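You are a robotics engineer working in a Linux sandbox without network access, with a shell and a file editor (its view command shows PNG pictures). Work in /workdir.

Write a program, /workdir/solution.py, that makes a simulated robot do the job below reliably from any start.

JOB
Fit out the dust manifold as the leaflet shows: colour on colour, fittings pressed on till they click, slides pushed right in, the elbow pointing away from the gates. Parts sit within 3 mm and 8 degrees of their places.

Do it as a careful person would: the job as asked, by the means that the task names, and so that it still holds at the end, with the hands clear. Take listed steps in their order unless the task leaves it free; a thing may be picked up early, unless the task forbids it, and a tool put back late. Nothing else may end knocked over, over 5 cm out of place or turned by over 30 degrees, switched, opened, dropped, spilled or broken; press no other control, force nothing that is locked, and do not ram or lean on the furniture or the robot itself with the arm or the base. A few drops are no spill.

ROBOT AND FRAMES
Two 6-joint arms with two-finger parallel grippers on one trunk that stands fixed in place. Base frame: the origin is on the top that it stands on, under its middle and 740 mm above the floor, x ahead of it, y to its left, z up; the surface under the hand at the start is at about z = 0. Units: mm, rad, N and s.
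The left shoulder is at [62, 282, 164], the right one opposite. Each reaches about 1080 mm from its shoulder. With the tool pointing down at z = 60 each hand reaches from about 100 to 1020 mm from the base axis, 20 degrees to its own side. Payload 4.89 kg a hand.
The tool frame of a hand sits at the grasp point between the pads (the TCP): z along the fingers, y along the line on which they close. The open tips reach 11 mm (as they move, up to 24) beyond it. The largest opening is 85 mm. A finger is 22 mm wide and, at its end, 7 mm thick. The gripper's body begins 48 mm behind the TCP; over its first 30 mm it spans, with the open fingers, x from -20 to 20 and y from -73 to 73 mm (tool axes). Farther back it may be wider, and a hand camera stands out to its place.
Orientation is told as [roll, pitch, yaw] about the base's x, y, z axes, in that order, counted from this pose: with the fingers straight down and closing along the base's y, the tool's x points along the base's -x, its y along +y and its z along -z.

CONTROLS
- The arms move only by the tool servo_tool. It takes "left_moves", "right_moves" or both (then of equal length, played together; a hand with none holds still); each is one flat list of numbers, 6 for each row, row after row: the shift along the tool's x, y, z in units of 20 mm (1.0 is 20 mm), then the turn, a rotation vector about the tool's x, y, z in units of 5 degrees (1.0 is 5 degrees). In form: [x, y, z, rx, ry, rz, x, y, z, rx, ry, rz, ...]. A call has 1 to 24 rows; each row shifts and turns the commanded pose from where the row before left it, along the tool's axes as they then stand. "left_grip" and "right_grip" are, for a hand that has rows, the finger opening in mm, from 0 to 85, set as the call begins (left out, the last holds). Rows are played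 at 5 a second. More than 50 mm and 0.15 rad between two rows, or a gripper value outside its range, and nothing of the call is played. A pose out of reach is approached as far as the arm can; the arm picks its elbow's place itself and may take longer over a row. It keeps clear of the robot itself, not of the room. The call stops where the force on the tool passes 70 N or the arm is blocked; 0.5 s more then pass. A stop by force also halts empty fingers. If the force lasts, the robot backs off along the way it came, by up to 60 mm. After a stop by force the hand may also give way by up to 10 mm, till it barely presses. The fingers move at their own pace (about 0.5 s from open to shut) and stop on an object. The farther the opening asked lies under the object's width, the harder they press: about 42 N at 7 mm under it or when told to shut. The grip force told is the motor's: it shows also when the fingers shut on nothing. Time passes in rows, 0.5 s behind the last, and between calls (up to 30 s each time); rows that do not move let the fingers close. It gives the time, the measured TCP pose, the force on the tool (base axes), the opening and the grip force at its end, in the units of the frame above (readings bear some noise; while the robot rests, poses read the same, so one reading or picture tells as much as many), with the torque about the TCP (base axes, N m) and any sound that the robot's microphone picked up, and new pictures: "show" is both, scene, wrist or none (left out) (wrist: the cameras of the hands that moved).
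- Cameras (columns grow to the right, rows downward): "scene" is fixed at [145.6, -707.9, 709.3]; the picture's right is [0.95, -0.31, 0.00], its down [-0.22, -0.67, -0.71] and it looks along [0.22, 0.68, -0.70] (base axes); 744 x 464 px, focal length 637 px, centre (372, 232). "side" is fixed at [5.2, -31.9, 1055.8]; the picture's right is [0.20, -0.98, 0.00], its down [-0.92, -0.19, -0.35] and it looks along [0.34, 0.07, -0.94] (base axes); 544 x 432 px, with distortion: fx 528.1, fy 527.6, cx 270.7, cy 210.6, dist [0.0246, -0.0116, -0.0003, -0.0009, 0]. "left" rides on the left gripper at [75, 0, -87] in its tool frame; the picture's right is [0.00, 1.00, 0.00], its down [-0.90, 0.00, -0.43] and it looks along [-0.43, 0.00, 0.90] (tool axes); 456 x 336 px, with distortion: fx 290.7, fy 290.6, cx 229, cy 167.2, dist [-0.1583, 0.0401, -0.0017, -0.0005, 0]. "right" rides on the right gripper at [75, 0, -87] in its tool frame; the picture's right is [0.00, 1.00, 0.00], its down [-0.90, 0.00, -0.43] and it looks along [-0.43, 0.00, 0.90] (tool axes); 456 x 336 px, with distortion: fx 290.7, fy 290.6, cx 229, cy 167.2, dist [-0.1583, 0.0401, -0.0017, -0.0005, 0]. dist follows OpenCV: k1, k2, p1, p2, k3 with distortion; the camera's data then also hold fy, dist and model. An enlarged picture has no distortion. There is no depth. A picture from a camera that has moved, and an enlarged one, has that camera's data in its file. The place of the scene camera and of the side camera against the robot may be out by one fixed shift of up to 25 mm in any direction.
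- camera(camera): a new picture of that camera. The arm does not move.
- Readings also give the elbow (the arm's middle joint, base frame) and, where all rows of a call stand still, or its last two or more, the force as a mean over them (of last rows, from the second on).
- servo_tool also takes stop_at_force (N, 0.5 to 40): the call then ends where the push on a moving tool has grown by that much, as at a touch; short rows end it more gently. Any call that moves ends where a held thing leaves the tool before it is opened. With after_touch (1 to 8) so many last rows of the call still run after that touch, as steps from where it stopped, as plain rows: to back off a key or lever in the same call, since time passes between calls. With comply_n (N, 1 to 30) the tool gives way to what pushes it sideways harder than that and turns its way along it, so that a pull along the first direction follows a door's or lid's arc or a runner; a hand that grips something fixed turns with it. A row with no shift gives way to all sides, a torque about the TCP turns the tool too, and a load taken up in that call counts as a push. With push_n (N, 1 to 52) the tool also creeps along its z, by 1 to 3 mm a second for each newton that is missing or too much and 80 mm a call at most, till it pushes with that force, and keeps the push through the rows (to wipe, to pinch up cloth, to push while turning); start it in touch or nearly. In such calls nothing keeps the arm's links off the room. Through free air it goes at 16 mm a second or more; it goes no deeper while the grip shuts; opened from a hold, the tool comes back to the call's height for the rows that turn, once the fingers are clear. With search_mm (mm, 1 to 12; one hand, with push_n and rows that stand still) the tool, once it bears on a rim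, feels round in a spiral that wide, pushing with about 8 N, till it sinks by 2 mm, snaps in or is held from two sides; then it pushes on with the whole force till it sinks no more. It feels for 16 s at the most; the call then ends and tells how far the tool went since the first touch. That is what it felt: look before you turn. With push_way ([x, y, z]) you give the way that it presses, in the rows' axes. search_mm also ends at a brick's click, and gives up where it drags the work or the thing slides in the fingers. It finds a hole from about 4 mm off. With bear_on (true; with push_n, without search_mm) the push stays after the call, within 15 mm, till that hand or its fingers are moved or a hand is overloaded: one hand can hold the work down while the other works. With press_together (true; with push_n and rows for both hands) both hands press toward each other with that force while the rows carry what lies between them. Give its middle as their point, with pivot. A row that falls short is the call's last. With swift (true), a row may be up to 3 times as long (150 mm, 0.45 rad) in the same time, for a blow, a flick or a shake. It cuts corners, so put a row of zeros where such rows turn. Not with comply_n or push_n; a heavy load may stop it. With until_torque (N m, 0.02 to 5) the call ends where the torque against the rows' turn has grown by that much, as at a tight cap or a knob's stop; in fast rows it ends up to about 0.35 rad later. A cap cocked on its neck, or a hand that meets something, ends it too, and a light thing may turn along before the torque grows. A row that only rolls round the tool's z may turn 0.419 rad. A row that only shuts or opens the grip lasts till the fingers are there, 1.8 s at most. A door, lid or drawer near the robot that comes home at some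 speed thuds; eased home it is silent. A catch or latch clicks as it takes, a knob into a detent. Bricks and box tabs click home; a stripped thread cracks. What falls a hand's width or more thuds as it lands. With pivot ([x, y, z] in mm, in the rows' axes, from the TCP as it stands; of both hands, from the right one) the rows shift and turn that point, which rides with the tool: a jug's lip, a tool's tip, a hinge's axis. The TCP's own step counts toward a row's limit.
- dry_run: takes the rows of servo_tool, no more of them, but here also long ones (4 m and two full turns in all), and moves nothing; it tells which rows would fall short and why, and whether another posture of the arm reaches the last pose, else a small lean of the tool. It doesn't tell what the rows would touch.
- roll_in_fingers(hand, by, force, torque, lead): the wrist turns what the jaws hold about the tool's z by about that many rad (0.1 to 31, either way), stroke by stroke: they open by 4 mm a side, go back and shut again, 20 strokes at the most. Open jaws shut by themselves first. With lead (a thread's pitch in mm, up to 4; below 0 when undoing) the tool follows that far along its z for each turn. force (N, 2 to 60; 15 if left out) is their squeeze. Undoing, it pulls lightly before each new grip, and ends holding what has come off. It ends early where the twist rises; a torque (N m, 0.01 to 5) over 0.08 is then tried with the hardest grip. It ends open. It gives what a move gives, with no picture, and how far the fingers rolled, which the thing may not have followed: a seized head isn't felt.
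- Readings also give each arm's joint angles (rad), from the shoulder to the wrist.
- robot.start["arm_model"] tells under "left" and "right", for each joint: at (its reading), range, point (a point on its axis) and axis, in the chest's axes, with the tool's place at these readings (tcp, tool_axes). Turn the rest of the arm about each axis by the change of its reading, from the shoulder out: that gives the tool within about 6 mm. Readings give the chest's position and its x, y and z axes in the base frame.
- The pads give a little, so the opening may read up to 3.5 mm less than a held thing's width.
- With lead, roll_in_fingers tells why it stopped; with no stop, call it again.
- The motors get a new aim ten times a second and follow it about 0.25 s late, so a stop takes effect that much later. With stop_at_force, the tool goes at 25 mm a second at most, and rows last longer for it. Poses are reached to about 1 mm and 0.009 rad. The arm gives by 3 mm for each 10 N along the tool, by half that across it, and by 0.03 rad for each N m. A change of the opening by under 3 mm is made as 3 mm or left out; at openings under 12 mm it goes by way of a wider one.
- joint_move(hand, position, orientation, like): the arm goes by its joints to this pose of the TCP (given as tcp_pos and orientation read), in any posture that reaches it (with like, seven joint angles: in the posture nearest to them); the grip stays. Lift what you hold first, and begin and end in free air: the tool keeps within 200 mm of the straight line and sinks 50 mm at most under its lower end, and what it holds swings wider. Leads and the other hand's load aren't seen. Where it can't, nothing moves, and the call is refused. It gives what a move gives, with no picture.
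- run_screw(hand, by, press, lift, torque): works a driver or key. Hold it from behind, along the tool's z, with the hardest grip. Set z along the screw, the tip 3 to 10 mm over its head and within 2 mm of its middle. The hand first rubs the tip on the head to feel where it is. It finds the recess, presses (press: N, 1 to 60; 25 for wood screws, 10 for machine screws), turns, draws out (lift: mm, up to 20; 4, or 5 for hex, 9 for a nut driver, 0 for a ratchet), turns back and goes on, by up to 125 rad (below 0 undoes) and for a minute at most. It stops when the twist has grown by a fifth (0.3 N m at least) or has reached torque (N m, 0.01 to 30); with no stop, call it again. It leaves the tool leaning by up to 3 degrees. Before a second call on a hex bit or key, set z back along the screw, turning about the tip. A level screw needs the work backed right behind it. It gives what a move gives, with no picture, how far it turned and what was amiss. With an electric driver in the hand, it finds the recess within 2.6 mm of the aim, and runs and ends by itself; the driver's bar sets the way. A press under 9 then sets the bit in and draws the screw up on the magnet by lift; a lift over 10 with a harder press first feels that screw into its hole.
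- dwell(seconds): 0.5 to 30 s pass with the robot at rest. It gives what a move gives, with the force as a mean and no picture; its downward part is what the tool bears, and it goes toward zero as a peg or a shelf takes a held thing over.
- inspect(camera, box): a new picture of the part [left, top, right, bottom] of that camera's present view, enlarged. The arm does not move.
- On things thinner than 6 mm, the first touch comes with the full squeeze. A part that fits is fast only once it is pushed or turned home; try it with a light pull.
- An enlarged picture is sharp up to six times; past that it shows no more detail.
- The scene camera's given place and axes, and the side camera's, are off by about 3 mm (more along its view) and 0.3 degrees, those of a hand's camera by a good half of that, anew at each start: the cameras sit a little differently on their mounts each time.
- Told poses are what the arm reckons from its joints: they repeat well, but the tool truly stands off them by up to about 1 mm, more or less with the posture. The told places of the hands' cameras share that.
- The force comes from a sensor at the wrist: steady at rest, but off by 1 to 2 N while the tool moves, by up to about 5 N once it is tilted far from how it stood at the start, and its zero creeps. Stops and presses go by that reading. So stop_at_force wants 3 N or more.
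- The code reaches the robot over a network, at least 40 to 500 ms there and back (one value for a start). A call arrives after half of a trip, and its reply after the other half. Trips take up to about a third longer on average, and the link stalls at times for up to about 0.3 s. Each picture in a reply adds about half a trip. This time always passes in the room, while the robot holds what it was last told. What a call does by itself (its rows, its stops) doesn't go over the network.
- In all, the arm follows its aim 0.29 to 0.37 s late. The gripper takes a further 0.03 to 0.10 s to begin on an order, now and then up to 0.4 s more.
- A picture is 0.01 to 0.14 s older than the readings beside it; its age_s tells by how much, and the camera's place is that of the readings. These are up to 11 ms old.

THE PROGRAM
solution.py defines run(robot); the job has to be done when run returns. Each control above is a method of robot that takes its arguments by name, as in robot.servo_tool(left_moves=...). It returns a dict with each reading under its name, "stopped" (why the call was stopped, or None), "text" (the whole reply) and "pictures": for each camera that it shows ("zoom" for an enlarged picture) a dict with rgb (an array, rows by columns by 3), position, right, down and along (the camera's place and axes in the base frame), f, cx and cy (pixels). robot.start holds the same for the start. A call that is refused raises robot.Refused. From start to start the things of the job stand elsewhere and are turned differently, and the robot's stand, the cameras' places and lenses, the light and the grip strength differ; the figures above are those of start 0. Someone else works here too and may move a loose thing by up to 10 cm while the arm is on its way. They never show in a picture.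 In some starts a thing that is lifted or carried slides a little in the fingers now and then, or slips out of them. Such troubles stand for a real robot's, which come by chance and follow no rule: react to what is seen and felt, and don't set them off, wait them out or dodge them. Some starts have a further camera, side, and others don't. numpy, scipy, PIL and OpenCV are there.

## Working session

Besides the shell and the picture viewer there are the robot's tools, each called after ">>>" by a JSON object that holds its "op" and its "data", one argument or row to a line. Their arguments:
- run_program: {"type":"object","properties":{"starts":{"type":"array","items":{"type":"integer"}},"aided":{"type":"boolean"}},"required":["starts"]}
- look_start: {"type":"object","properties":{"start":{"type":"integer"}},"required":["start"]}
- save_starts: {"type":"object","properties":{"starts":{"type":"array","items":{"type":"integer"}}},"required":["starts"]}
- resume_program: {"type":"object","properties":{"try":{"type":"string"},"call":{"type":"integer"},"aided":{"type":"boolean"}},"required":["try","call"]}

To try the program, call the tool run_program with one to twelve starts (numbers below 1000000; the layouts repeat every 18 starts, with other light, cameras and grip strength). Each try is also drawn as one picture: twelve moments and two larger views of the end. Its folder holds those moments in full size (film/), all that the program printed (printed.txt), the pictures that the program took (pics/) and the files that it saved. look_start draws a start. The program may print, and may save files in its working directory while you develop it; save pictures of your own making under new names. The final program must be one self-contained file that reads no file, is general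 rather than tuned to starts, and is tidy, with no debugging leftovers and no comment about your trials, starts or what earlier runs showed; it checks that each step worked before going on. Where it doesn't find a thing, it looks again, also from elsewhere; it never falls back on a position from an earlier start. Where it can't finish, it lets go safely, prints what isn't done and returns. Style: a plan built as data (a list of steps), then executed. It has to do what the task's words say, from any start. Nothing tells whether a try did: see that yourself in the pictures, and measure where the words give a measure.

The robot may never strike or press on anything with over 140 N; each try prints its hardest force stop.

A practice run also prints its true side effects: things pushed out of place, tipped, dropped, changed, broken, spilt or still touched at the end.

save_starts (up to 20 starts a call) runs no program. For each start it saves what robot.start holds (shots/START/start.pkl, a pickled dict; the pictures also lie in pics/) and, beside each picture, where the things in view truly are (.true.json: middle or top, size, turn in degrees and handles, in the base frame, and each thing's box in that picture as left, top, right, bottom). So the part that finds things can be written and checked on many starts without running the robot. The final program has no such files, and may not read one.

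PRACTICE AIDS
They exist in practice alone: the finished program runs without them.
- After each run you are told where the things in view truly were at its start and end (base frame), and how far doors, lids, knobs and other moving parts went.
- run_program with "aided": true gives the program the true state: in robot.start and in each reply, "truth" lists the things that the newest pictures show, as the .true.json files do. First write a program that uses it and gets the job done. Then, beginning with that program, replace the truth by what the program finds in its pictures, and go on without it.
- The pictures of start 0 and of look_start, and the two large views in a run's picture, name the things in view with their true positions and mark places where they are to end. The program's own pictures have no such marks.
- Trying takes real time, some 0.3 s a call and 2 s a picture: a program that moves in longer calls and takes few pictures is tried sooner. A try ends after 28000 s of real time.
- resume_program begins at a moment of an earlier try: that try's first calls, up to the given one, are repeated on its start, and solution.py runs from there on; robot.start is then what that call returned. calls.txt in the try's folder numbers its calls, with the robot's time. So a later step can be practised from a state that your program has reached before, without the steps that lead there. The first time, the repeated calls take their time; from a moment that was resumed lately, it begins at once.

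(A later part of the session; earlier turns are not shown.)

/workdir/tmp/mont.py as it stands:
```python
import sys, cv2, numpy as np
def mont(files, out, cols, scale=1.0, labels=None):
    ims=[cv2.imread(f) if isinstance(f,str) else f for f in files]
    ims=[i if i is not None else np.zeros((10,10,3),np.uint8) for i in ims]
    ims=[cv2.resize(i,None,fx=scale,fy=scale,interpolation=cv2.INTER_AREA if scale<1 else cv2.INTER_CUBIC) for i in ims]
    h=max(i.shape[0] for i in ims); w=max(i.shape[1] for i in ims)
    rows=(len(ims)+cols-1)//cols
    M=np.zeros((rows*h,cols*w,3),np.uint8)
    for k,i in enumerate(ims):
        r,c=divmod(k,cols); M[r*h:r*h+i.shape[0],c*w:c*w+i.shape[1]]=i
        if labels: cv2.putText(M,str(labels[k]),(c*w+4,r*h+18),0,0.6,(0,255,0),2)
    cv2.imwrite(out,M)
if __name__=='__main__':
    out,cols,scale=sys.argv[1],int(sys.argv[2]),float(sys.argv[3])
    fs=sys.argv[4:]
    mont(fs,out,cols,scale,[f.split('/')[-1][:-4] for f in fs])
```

View /workdir/tmp/a.png

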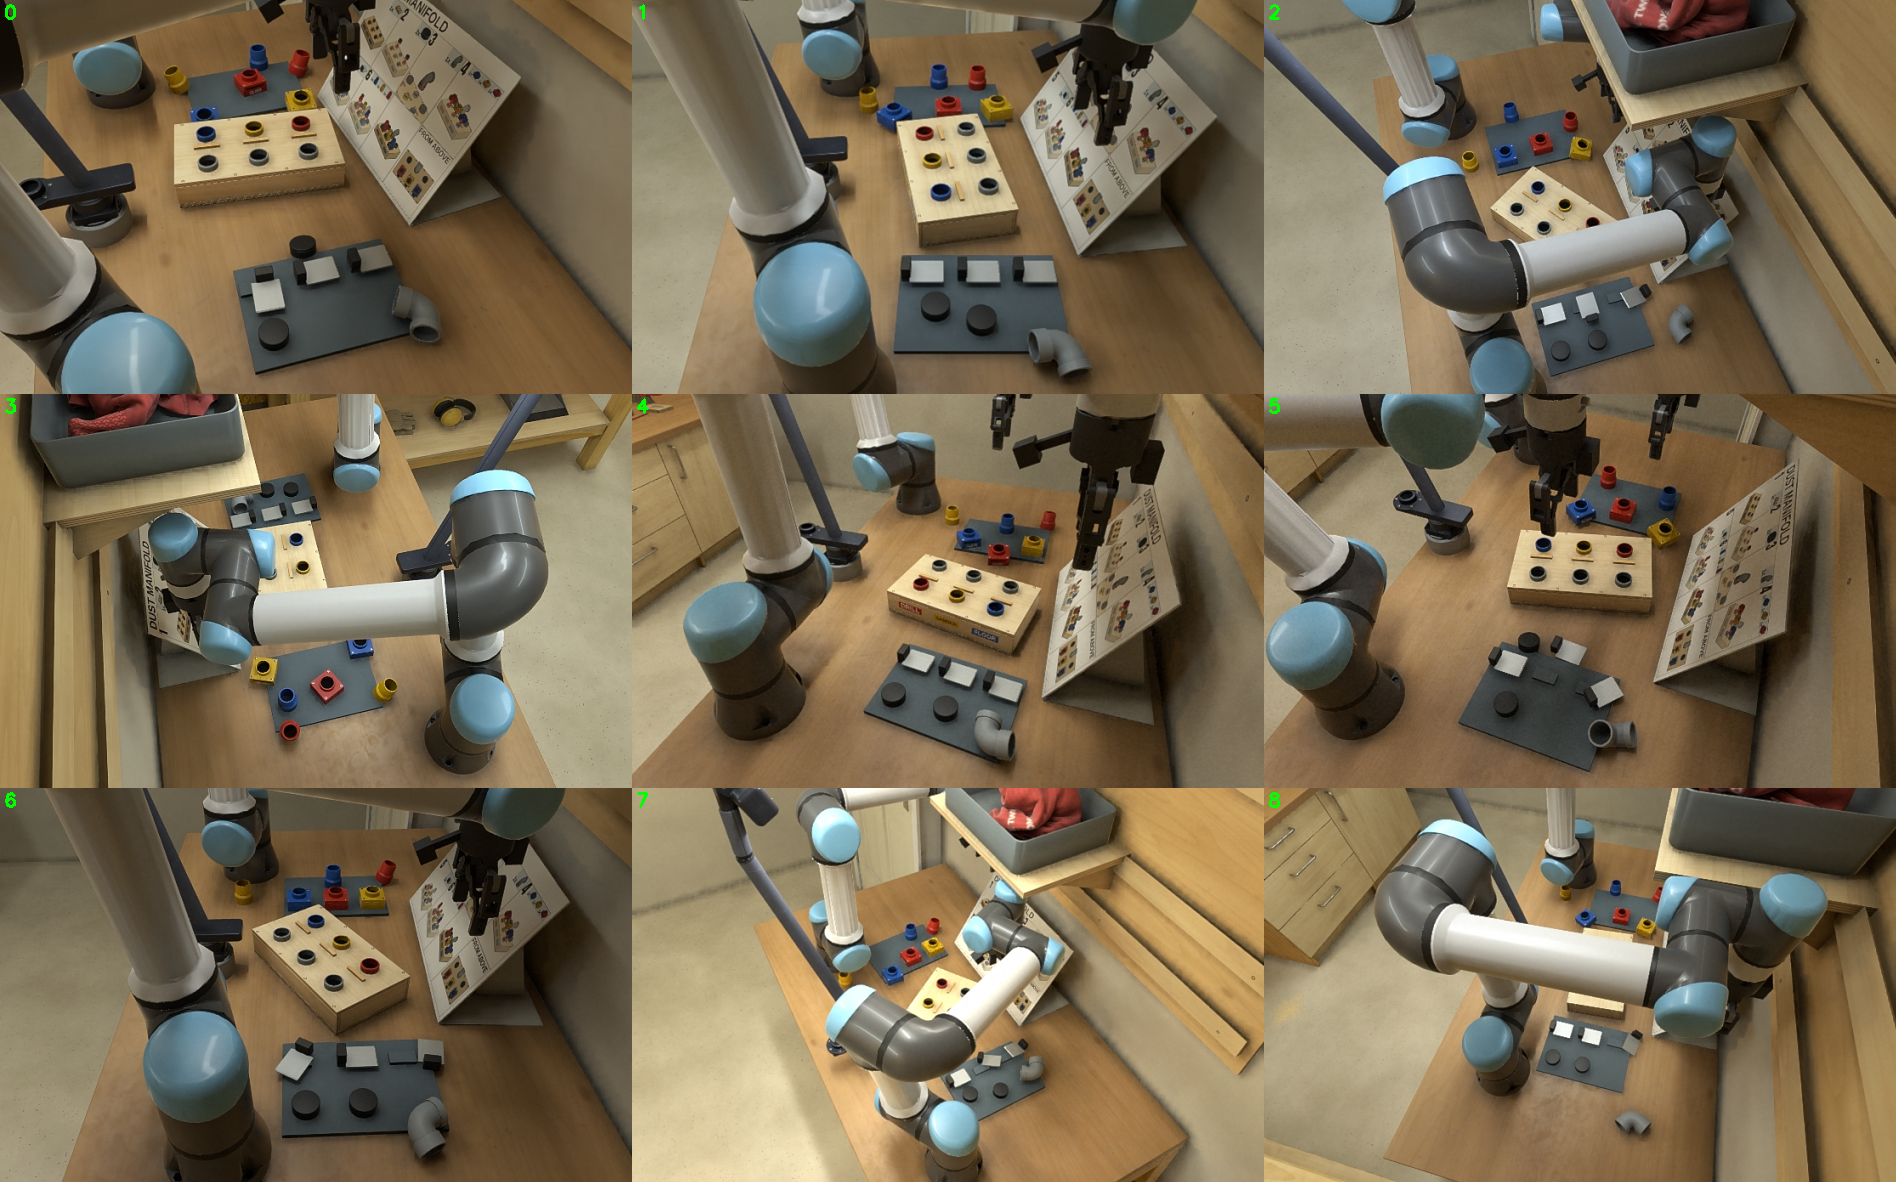

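View /workdir/tmp/c.png

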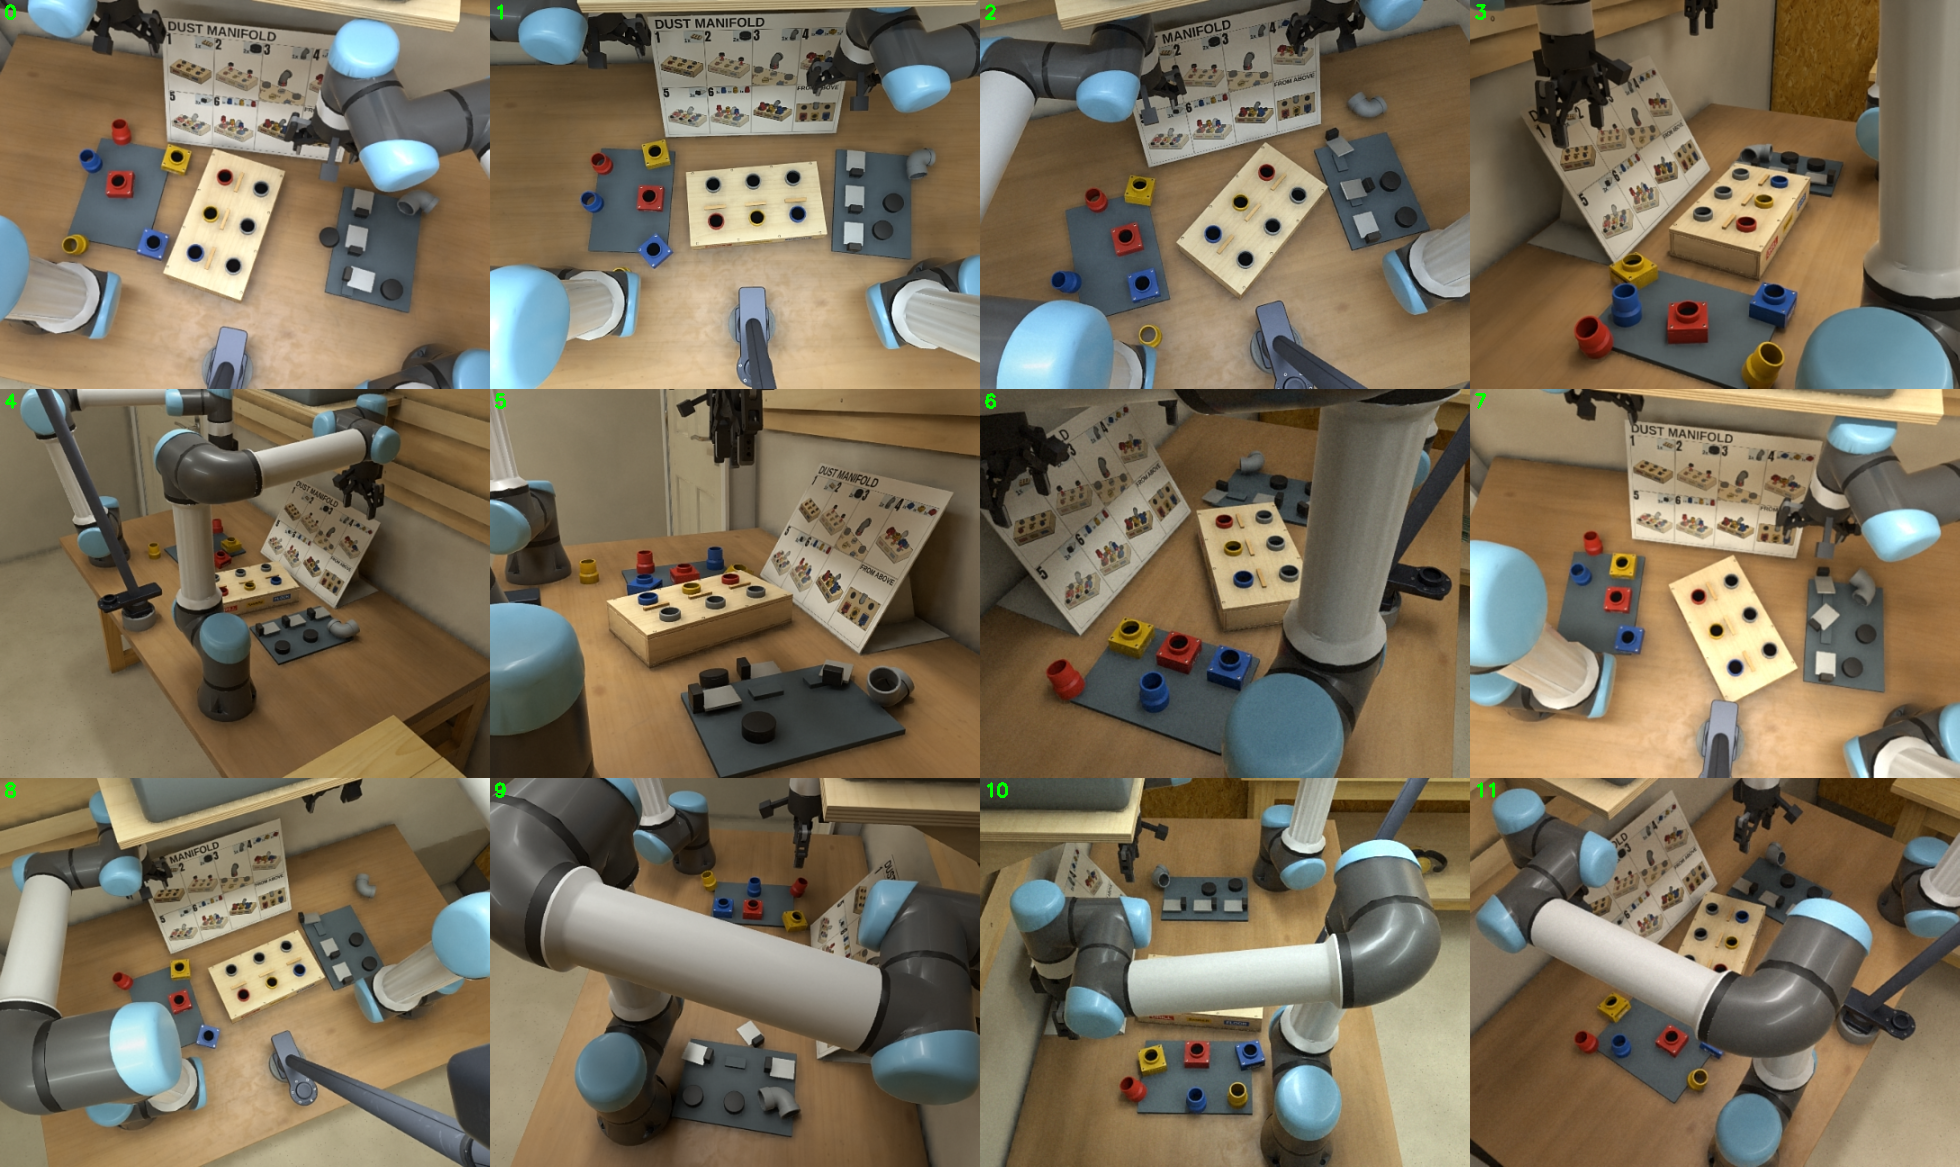

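```bash
cd /workdir; python3 - <<'E'
import json,pickle,collections
A=collections.defaultdict(list)
for i in range(18):
    T={}
    import glob
    for f in glob.glob(f'shots/{i}/pics/000_*.true.json'):
        for t in json.load(open(f))['things']:
            T[(t['name'],tuple(t['centre']))]=t
    d=pickle.load(open(f'shots/{i}/start.pkl','rb'))
    print(i,len(T),list(d['pictures']),d['left_tcp_pos'],d['right_tcp_pos'],d['left_orientation'],d['right_orientation'],d['chest position'],d['arm_model']['left']['point'][0],d['pictures']['left']['f'],d['pictures']['left']['rgb'].shape)
    for k,t in sorted(T.items()):
        A[t['name'].replace('red ','').replace('blue ','').replace('yellow ','')].append((i,t))
for n,l in A.items():
    print('==',n,set(tuple(t['size']) for i,t in l))
    print('; '.join(f"{i}:{t['name'][0] if 'gate' in n or 'cuff' in n else ''}{int(t['centre'][0])},{int(t['centre'][1])},{int(t['centre'][2])} y{int(t['yaw'])}"+(f" t{t['tilt']}" if t['tilt'] else '') for i,t in l))
E
```

```text
0 16 ['scene', 'right', 'left', 'side'] [529.7, 294.3, 291.2] [375.6, -99.4, 301.7] [0.0, -0.002, 0.002] [0.0, 0.0, 0.0] [0.0, -0.1, 164.3] [60.0, 420.0, 0.0] 290.7 (336, 456, 3)
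1 16 ['scene', 'right', 'left', 'side'] [502.1, 249.0, 289.2] [439.0, -180.3, 245.8] [-0.004, 0.0, -0.004] [0.0, 0.0, 0.0] [-0.0, -0.1, 164.1] [60.0, 420.0, 0.0] 290.7 (336, 456, 3)
2 16 ['scene', 'right', 'left', 'side'] [456.3, 129.8, 245.7] [511.8, -229.6, 246.2] [0.0, 0.002, 0.0] [0.0, -0.002, 0.0] [-0.1, 0.0, 163.8] [60.0, 420.0, 0.0] 290.7 (336, 456, 3)
3 16 ['scene', 'right', 'left', 'side'] [544.6, 135.0, 245.8] [597.8, -453.1, 300.3] [0.0, 0.0, 0.0] [0.002, -0.002, -0.002] [-0.0, -0.1, 164.1] [60.0, 420.0, 0.0] 290.7 (336, 456, 3)
4 16 ['scene', 'right', 'left', 'side'] [368.8, 121.5, 339.8] [548.7, -311.4, 364.5] [0.0, 0.0, 0.0] [0.0, -0.002, 0.001] [-0.1, 0.0, 163.9] [60.0, 420.0, 0.0] 290.7 (336, 456, 3)
5 16 ['scene', 'right', 'left', 'side'] [451.5, 147.2, 289.8] [359.8, -146.7, 334.1] [0.0, -0.002, 0.0] [0.003, 0.0, 0.0] [0.1, 0.1, 164.0] [60.0, 420.0, 0.0] 290.7 (336, 456, 3)
6 16 ['scene', 'right', 'left', 'side'] [518.9, 212.3, 245.6] [440.4, -177.7, 246.0] [0.0, 0.0, 0.0] [0.0, 0.0, 0.0] [0.1, -0.0, 163.9] [60.0, 420.0, 0.0] 290.7 (336, 456, 3)
7 16 ['scene', 'right', 'left', 'side'] [572.9, 301.4, 305.6] [369.2, -120.4, 287.6] [0.0, 0.0, 0.0] [0.0, 0.0, 0.0] [0.1, -0.1, 164.0] [60.0, 420.0, 0.0] 290.7 (336, 456, 3)
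8 16 ['scene', 'right', 'left', 'side'] [523.3, 201.1, 245.5] [522.8, -288.9, 367.1] [0.0, 0.0, 0.0] [0.0, 0.0, 0.002] [-0.1, 0.0, 164.0] [60.0, 420.0, 0.0] 290.7 (336, 456, 3)
9 16 ['scene', 'right', 'left', 'side'] [373.8, 105.2, 284.7] [556.9, -378.2, 294.6] [0.0, 0.002, 0.002] [-0.003, -0.002, 0.002] [0.1, -0.1, 164.2] [60.0, 420.0, 0.0] 290.7 (336, 456, 3)
10 16 ['scene', 'right', 'left', 'side'] [480.9, 288.9, 283.6] [443.6, -170.2, 245.5] [0.0, 0.0, 0.0] [0.0, -0.002, 0.0] [0.1, -0.0, 164.1] [60.0, 420.0, 0.0] 290.7 (336, 456, 3)
11 16 ['scene', 'right', 'left', 'side'] [556.3, 330.4, 345.0] [377.6, -91.6, 350.9] [0.0, 0.0, 0.001] [0.0, 0.0, 0.0] [0.1, -0.3, 163.9] [60.0, 420.0, 0.0] 290.7 (336, 456, 3)
12 16 ['scene', 'right', 'left', 'side'] [539.0, 279.4, 374.3] [538.4, -158.4, 246.3] [0.0, 0.0, 0.0] [0.0, 0.001, 0.0] [-0.0, -0.1, 164.0] [60.0, 420.0, 0.0] 290.7 (336, 456, 3)
13 16 ['scene', 'right', 'left', 'side'] [547.4, 120.7, 244.8] [330.4, -203.9, 334.3] [0.0, 0.002, 0.002] [0.0, 0.0, 0.002] [0.0, -0.1, 164.1] [60.0, 420.0, 0.0] 290.7 (336, 456, 3)
14 16 ['scene', 'right', 'left', 'side'] [560.4, 26.0, 245.8] [556.0, -441.1, 293.8] [0.0, 0.0, 0.0] [0.0, 0.0, 0.0] [-0.0, 0.1, 164.2] [60.0, 420.0, 0.0] 290.7 (336, 456, 3)
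15 16 ['scene', 'right', 'left', 'side'] [461.8, 110.4, 244.9] [470.8, -305.6, 276.9] [-0.002, 0.0, -0.002] [0.0, 0.0, -0.001] [-0.1, 0.1, 164.1] [60.0, 420.0, 0.0] 290.7 (336, 456, 3)
16 16 ['scene', 'right', 'left', 'side'] [640.5, 319.3, 331.9] [361.0, -143.5, 325.0] [0.0, 0.0, 0.0] [0.003, 0.002, 0.0] [0.1, 0.1, 164.0] [60.0, 420.0, 0.0] 290.7 (336, 456, 3)
17 16 ['scene', 'right', 'left', 'side'] [382.0, 68.4, 299.4] [412.3, -234.8, 282.7] [0.0, 0.0, 0.0] [0.0, 0.0, 0.0] [-0.0, -0.1, 164.0] [60.0, 420.0, 0.0] 290.7 (336, 456, 3)
== blanking cap {(44.0, 44.0, 18.0)}
0:224,-307,18 y-92; 0:312,-163,15 y-94 t16; 1:200,-306,18 y-108; 1:263,-339,18 y-97; 2:187,-355,18 y-90; 2:275,-355,18 y-90; 3:267,-374,18 y53; 3:336,-387,18 y-88; 4:286,-347,18 y-96; 4:384,-349,18 y-47; 5:305,-208,15 y-180 t16; 5:320,-343,18 y-157; 6:187,-355,18 y-90; 6:275,-355,18 y-90; 7:193,-275,18 y-79; 7:275,-305,18 y-90; 8:187,-355,18 y-90; 8:275,-355,18 y-90; 9:180,-392,18 y-94; 9:268,-398,18 y-94; 10:187,-355,18 y-90; 10:266,-336,18 y134; 11:287,-305,18 y-90; 11:375,-305,18 y-90; 12:246,-351,18 y-86; 12:333,-345,18 y-86; 13:260,-398,18 y-94; 13:325,-405,18 y-90; 14:248,-440,18 y-97; 14:336,-450,18 y-97; 15:229,-386,18 y-53; 15:316,-401,18 y170; 16:273,-341,18 y-97; 16:363,-324,18 y101; 17:205,-396,18 y-122; 17:275,-405,18 y-90
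== blast gate {(56.0, 56.0, 39.0)}
0:b218,214,25 y-3 t12; 0:r338,324,29 y11; 0:y424,214,25 y-93 t13; 1:b163,212,29 y41; 1:r285,225,29 y-94; 1:y394,215,29 y102; 2:b187,225,29 y-90; 2:r293,239,29 y-178; 2:y399,190,26 y158 t13; 3:b213,154,29 y-93; 3:r315,239,29 y-65; 3:y448,167,29 y158; 4:b283,216,29 y31; 4:r379,161,25 y11 t11; 4:y463,225,29 y-90; 5:b276,184,29 y50; 5:r375,225,29 y-90; 5:y490,179,27 y141 t12; 6:b187,225,29 y-90; 6:r275,225,29 y-90; 6:y363,225,29 y-90; 7:b188,233,29 y-91; 7:r278,280,29 y-86; 7:y366,286,29 y-86; 8:b149,181,26 y-123 t11; 8:r275,225,29 y-90; 8:y372,194,29 y-104; 9:b187,175,29 y-90; 9:r275,175,29 y-90; 9:y401,140,27 y-160 t11; 10:b154,225,29 y-165; 10:r275,225,29 y-90; 10:y377,242,29 y17; 11:b254,238,27 y-175 t12; 11:r341,296,29 y-179; 11:y516,303,25 y-93 t12; 12:b238,244,29 y-86; 12:r334,220,29 y-94; 12:y422,213,29 y-94; 13:b224,136,29 y-29; 13:r325,175,29 y-90; 13:y422,149,29 y-55; 14:b204,74,26 y123 t10; 14:r325,125,29 y-90; 14:y461,138,27 y-109 t12; 15:b173,148,29 y-178; 15:r274,188,29 y32; 15:y396,175,29 y161; 16:b285,247,29 y95; 16:r375,225,29 y-90; 16:y463,225,29 y-90; 17:b184,148,29 y-7; 17:r294,144,29 y44; 17:y388,134,27 y-4 t12
== hose cuff {(44.0, 44.0, 50.0)}
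0:b378,406,34 y-36; 0:r465,360,30 y-4 t17; 0:y181,378,30 y-60 t15; 1:b279,359,34 y-13; 1:r371,342,34 y79; 1:y107,285,25 y20; 2:b235,377,30 y173 t16; 2:r396,287,34 y86; 2:y86,234,25 y-139; 3:b410,251,34 y5; 3:r419,322,31 y81 t21; 3:y187,281,31 y7 t20; 4:b375,315,34 y-90; 4:r490,378,29 y52 t14; 4:y201,336,25 y-89; 5:b473,297,34 y-125; 5:r304,327,34 y-15; 5:y171,330,25 y73; 6:b275,315,34 y-90; 6:r415,341,30 y-54 t18; 6:y51,265,25 y-16; 7:b328,381,34 y138; 7:r415,374,30 y-80 t16; 7:y42,290,25 y29; 8:b226,358,34 y-50; 8:r398,367,30 y21 t15; 8:y40,292,25 y159; 9:b275,265,34 y-90; 9:r415,280,30 y-98 t18; 9:y129,288,29 y52 t14; 10:b272,341,34 y-4; 10:r412,316,31 y99 t21; 10:y183,329,34 y-156; 11:b429,377,34 y-147; 11:r504,414,29 y-150 t15; 11:y234,341,30 y41 t16; 12:b343,342,34 y2; 12:r452,336,34 y-69; 12:y135,296,25 y115; 13:b278,324,30 y89 t18; 13:r462,252,31 y120 t20; 13:y141,283,25 y-36; 14:b271,251,34 y-36; 14:r408,253,34 y39; 14:y97,146,25 y24; 15:b275,265,34 y-90; 15:r348,282,34 y145; 15:y-19,185,25 y-87; 16:b300,346,34 y85; 16:r461,379,30 y-17 t15; 16:y124,185,25 y-51; 17:b357,325,30 y-117 t17; 17:r355,245,34 y-2; 17:y56,166,25 y130
== gate board {(180.0, 250.0, 9.0)}
0:g325,320,5 y-90; 1:g288,270,5 y-94; 2:g275,270,5 y-90; 3:g325,220,5 y-90; 4:g375,270,5 y-90; 5:g375,270,5 y-90; 6:g275,270,5 y-90; 7:g276,325,5 y-86; 8:g275,270,5 y-90; 9:g275,220,5 y-90; 10:g275,270,5 y-90; 11:g375,320,5 y-90; 12:g337,265,5 y-94; 13:g325,220,5 y-90; 14:g325,170,5 y-90; 15:g275,220,5 y-90; 16:g375,270,5 y-90; 17:g275,220,5 y-90
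== gate slide {(43.0, 67.0, 24.0)}
0:g233,-235,29 y174; 0:g315,-221,29 y-92; 0:g403,-224,29 y-92; 1:g186,-238,29 y-97; 1:g274,-249,29 y-97; 1:g361,-260,29 y-97; 2:g187,-265,29 y-90; 2:g278,-277,30 y2 t15; 2:g400,-276,22 y101 t17; 3:g244,-301,29 y-88; 3:g331,-297,29 y-88; 3:g419,-294,29 y-88; 4:g295,-257,29 y-96; 4:g383,-267,29 y-96; 4:g470,-277,29 y-96; 5:g287,-265,29 y-90; 5:g384,-194,12 y-93; 5:g479,-264,29 y-42; 6:g174,-270,29 y148; 6:g275,-265,29 y-90; 6:g402,-258,21 y-11; 7:g187,-215,29 y-90; 7:g298,-203,29 y-132 t16; 7:g396,-205,23 y97 t20; 8:g187,-265,29 y-90; 8:g275,-265,29 y-90; 8:g404,-250,20 y166 t21; 9:g178,-298,29 y76; 9:g295,-230,12 y40; 9:g362,-315,29 y-94; 10:g187,-265,29 y-90; 10:g275,-265,29 y-90; 10:g363,-265,29 y-90; 11:g287,-215,29 y-90; 11:g375,-215,29 y-90; 11:g463,-215,29 y-90; 12:g230,-265,29 y134; 12:g331,-213,22 y24 t14; 12:g447,-213,22 y-39 t17; 13:g237,-315,29 y-90; 13:g325,-315,29 y-90; 13:g413,-315,29 y-90; 14:g258,-350,29 y-97; 14:g344,-358,29 y55; 14:g433,-370,29 y-97; 15:g187,-315,29 y-90; 15:g275,-315,29 y-90; 15:g363,-315,29 y-90; 16:g283,-252,29 y-97; 16:g385,-239,26 y-63 t14; 16:g503,-267,19 y3 t19; 17:g187,-315,29 y-90; 17:g276,-254,17 y-92 t15; 17:g399,-289,22 y94 t18
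== leaflet {(420.0, 193.0, 265.0)}
0:584,50,133 y-86; 1:542,-13,133 y-90; 2:556,-47,133 y-89; 3:596,-67,133 y-90; 4:640,-59,133 y-90; 5:657,7,133 y-90; 6:543,24,133 y-94; 7:549,76,133 y-90; 8:544,1,133 y-88; 9:545,-70,133 y-90; 10:555,-47,133 y-89; 11:648,17,133 y-92; 12:595,-20,133 y-90; 13:598,-119,133 y-88; 14:606,-104,133 y-89; 15:542,-123,133 y-92; 16:648,18,133 y-93; 17:559,-98,133 y-90
== manifold base {(300.0, 170.0, 74.0)}
0:292,65,37 y172; 1:261,-15,37 y-86; 2:266,-31,37 y126; 3:337,-68,37 y-92; 4:342,-64,37 y-12; 5:347,-5,37 y-165; 6:238,-29,37 y122; 7:243,8,37 y-146; 8:258,-39,37 y-86; 9:261,-48,37 y164; 10:268,53,37 y175; 11:402,14,37 y-74; 12:288,22,37 y11; 13:327,-94,37 y-83; 14:299,-97,37 y-11; 15:304,-85,37 y-77; 16:364,-15,37 y-118; 17:244,-51,37 y177
== outlet elbow {(44.0, 64.0, 68.0)}
0:430,-343,29 y-9 t98; 1:358,-406,27 y-62 t95; 2:472,-373,20 y-3 t98; 3:413,-358,29 y-63 t98; 4:475,-387,30 y-161 t105; 5:518,-334,25 y111 t154; 6:359,-408,27 y-54 t80; 7:390,-296,29 y-102 t93; 8:442,-469,20 y-56 t98; 9:359,-389,29 y45 t98; 10:416,-381,23 y-15 t116; 11:459,-367,24 y11 t113; 12:456,-390,26 y-64 t75; 13:484,-415,23 y-25 t114; 14:461,-479,28 y-19 t91; 15:439,-448,25 y4 t154; 16:453,-367,30 y-55 t105; 17:407,-444,27 y-2 t76
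== slide board {(180.0, 250.0, 17.0)}
0:314,-266,9 y-92; 1:269,-294,9 y-97; 2:275,-310,9 y-90; 3:334,-342,9 y-88; 4:378,-312,9 y-96; 5:375,-310,9 y-90; 6:275,-310,9 y-90; 7:275,-260,9 y-90; 8:275,-310,9 y-90; 9:271,-353,9 y-94; 10:275,-310,9 y-90; 11:375,-260,9 y-90; 12:330,-300,9 y-86; 13:325,-360,9 y-90; 14:341,-405,9 y-97; 15:275,-360,9 y-90; 16:365,-307,9 y-97; 17:275,-360,9 y-90
```

>>> {"op": "look_start", "data": {
  "start": 1
}}

```text
t: 0.0
left_tcp_pos: [502.1, 249.0, 289.2]
left_orientation: [-0.004, 0.0, -0.004]
left_wrist_force: [0.0, 0.0, 0.0]
left_torque: [0.0, 0.0, 0.0]
left_finger_gap: 85.3
left_grip_force: 0.1
left_joint angles: [0.082, -0.079, 0.0, 1.794, 1.716, 1.567, 0.077]
left_elbow: [26.1, 416.2, 588.0]
right_tcp_pos: [439.0, -180.3, 245.8]
right_orientation: [0.0, 0.0, 0.0]
right_wrist_force: [0.0, 0.0, 0.0]
right_torque: [0.0, 0.0, 0.0]
right_finger_gap: 85.3
right_grip_force: 0.1
right_joint angles: [0.26, -0.122, 0.0, 1.944, 1.822, 1.571, 0.26]
right_elbow: [8.1, -427.0, 586.0]
chest position: [-0.0, -0.1, 164.1]
chest axes: [[1.0, 0.0, 0.0], [0.0, 1.0, 0.0], [0.0, 0.0, 1.0]]
pictures: runs/002_start1/pics/000_scene.png, runs/002_start1/pics/000_right.png, runs/002_start1/pics/000_left.png, runs/002_start1/pics/000_side.png
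```

View /workdir/runs/002_start1/pics/000_scene.png

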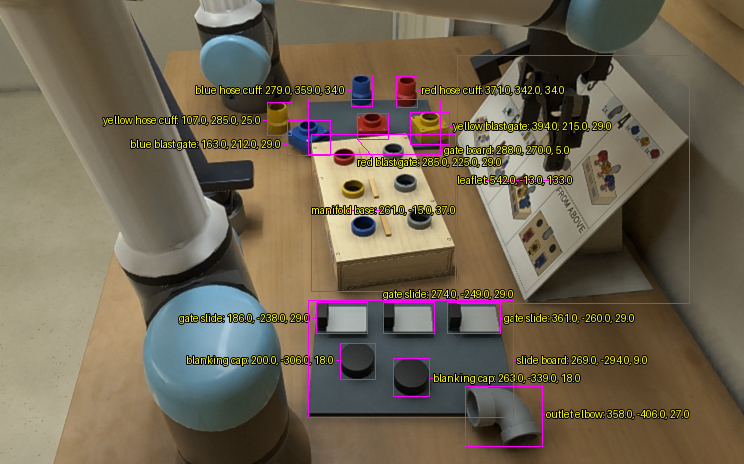

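```bash
cd /workdir; cat > solution.py <<'E'
import numpy as np
def run(robot):
    for box in ([170,0,280,80],[270,0,390,80],[170,70,280,150],[270,70,390,150]):
        r=robot.inspect(camera='side',box=box)
        print(r['text'])
        print({k:(v if k!='rgb' else v.shape) for k,v in r['pictures']['zoom'].items()})
E
```

```text
(no output)
```

>>> {"op": "run_program", "data": {
  "starts": [1]
}}

```text
start 1: the program ran to its end; ended at 2 s after 4 calls; force stops 0; side effects: none; picture: runs/003_start1/film.png
truly, at the start (base frame, mm): manifold base middle [261.0, -15.0, 37.0], turned -86.0 degrees; gate slide middle [186.0, -238.0, 29.0], turned -97.0 degrees; gate slide middle [274.0, -249.0, 29.0], turned -97.0 degrees; gate slide middle [361.0, -260.0, 29.0], turned -97.0 degrees; red blast gate middle [285.0, 225.0, 29.0], turned -94.0 degrees; red hose cuff middle [371.0, 342.0, 34.0], turned 79.0 degrees; yellow blast gate middle [394.0, 215.0, 29.0], turned 102.0 degrees; yellow hose cuff middle [107.0, 285.0, 25.0], turned 20.0 degrees; blue blast gate middle [163.0, 212.0, 29.0], turned 41.0 degrees; blue hose cuff middle [279.0, 359.0, 34.0], turned -13.0 degrees; outlet elbow middle [358.0, -406.0, 27.0], turned -62.0 degrees; blanking cap middle [200.0, -306.0, 18.0], turned -108.0 degrees; blanking cap middle [263.0, -339.0, 18.0], turned -97.0 degrees; leaflet middle [542.0, -13.0, 133.0], turned -90.0 degrees; slide board middle [269.0, -294.0, 9.0], turned -97.0 degrees; gate board middle [288.0, 270.0, 5.0], turned -94.0 degrees
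truly, at the end (base frame, mm): manifold base middle [261.0, -15.0, 37.0], turned -86.0 degrees; gate slide middle [186.0, -238.0, 29.0], turned -97.0 degrees; gate slide middle [274.0, -249.0, 29.0], turned -97.0 degrees; gate slide middle [361.0, -260.0, 29.0], turned -97.0 degrees; red blast gate middle [285.0, 225.0, 29.0], turned -94.0 degrees; red hose cuff middle [371.0, 342.0, 34.0], turned 79.0 degrees; yellow blast gate middle [394.0, 215.0, 29.0], turned 102.0 degrees; yellow hose cuff middle [107.0, 285.0, 25.0], turned 20.0 degrees; blue blast gate middle [163.0, 212.0, 29.0], turned 41.0 degrees; blue hose cuff middle [279.0, 359.0, 34.0], turned -13.0 degrees; outlet elbow middle [358.0, -406.0, 27.0], turned -62.0 degrees; blanking cap middle [200.0, -306.0, 18.0], turned -108.0 degrees; blanking cap middle [263.0, -339.0, 18.0], turned -97.0 degrees; leaflet middle [542.0, -13.0, 133.0], turned -90.0 degrees; slide board middle [269.0, -294.0, 9.0], turned -97.0 degrees; gate board middle [288.0, 270.0, 5.0], turned -94.0 degrees
4.96 times; it has an f, cx and cy of its own
{'position': array([  16.5,   31.4, 1052. ]), 'right': array([-0.0246, -0.9997,  0.    ]), 'down': array([-0.9625,  0.0237, -0.2702]), 'along': array([ 0.2701, -0.0066, -0.9628]), 'f': 2472.5, 'cx': 497.7, 'cy': 1061.1, 'age_s': 0.121, 'rgb': (435, 544, 3)}
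4.55 times; it has an f, cx and cy of its own
{'position': array([  16.5,   31.4, 1052. ]), 'right': array([-0.0246, -0.9997,  0.    ]), 'down': array([-0.9625,  0.0237, -0.2702]), 'along': array([ 0.2701, -0.0066, -0.9628]), 'f': 2266.4, 'cx': 2.9, 'cy': 990.9, 'age_s': 0.1, 'rgb': (435, 544, 3)}
4.95 times; it has an f, cx and cy of its own
{'position': array([  16.5,   31.4, 1052. ]), 'right': array([-0.0246, -0.9997,  0.    ]), 'down': array([-0.9625,  0.0237, -0.2702]), 'along': array([ 0.2701, -0.0066, -0.9628]), 'f': 2468.8, 'cx': 497.7, 'cy': 715.2, 'age_s': 0.119, 'rgb': (435, 544, 3)}
4.54 times; it has an f, cx and cy of its own
{'position': array([  16.5,   31.4, 1052. ]), 'right': array([-0.0246, -0.9997,  0.    ]), 'down': array([-0.9625,  0.0237, -0.2702]), 'along': array([ 0.2701, -0.0066, -0.9628]), 'f': 2263.3, 'cx': 2.9, 'cy': 673.7, 'age_s': 0.098, 'rgb': (435, 544, 3)}
```

```bash
cd /workdir; ls runs/003_start1 runs/003_start1/pics; cat runs/003_start1/printed.txt | head; cat runs/003_start1/calls.txt; python3 tmp/mont.py tmp/a.png 2 1.6 runs/003_start1/pics/*zoom*.png
```

```text
runs/003_start1:
calls.txt
film
film.png
pics
printed.txt
solution.py

runs/003_start1/pics:
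000_left.json
000_left.png
000_right.json
000_right.png
000_scene.json
000_scene.png
000_side.json
000_side.png
001_zoom.json
001_zoom.png
002_zoom.json
002_zoom.png
003_zoom.json
003_zoom.png
004_zoom.json
004_zoom.png
4.96 times; it has an f, cx and cy of its own
{'position': array([  16.5,   31.4, 1052. ]), 'right': array([-0.0246, -0.9997,  0.    ]), 'down': array([-0.9625,  0.0237, -0.2702]), 'along': array([ 0.2701, -0.0066, -0.9628]), 'f': 2472.5, 'cx': 497.7, 'cy': 1061.1, 'age_s': 0.121, 'rgb': (435, 544, 3)}
4.55 times; it has an f, cx and cy of its own
{'position': array([  16.5,   31.4, 1052. ]), 'right': array([-0.0246, -0.9997,  0.    ]), 'down': array([-0.9625,  0.0237, -0.2702]), 'along': array([ 0.2701, -0.0066, -0.9628]), 'f': 2266.4, 'cx': 2.9, 'cy': 990.9, 'age_s': 0.1, 'rgb': (435, 544, 3)}
4.95 times; it has an f, cx and cy of its own
{'position': array([  16.5,   31.4, 1052. ]), 'right': array([-0.0246, -0.9997,  0.    ]), 'down': array([-0.9625,  0.0237, -0.2702]), 'along': array([ 0.2701, -0.0066, -0.9628]), 'f': 2468.8, 'cx': 497.7, 'cy': 715.2, 'age_s': 0.119, 'rgb': (435, 544, 3)}
4.54 times; it has an f, cx and cy of its own
{'position': array([  16.5,   31.4, 1052. ]), 'right': array([-0.0246, -0.9997,  0.    ]), 'down': array([-0.9625,  0.0237, -0.2702]), 'along': array([ 0.2701, -0.0066, -0.9628]), 'f': 2263.3, 'cx': 2.9, 'cy': 673.7, 'age_s': 0.098, 'rgb': (435, 544, 3)}
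1 0.2 s inspect
2 0.6 s inspect
3 1.1 s inspect
4 1.6 s inspect
```

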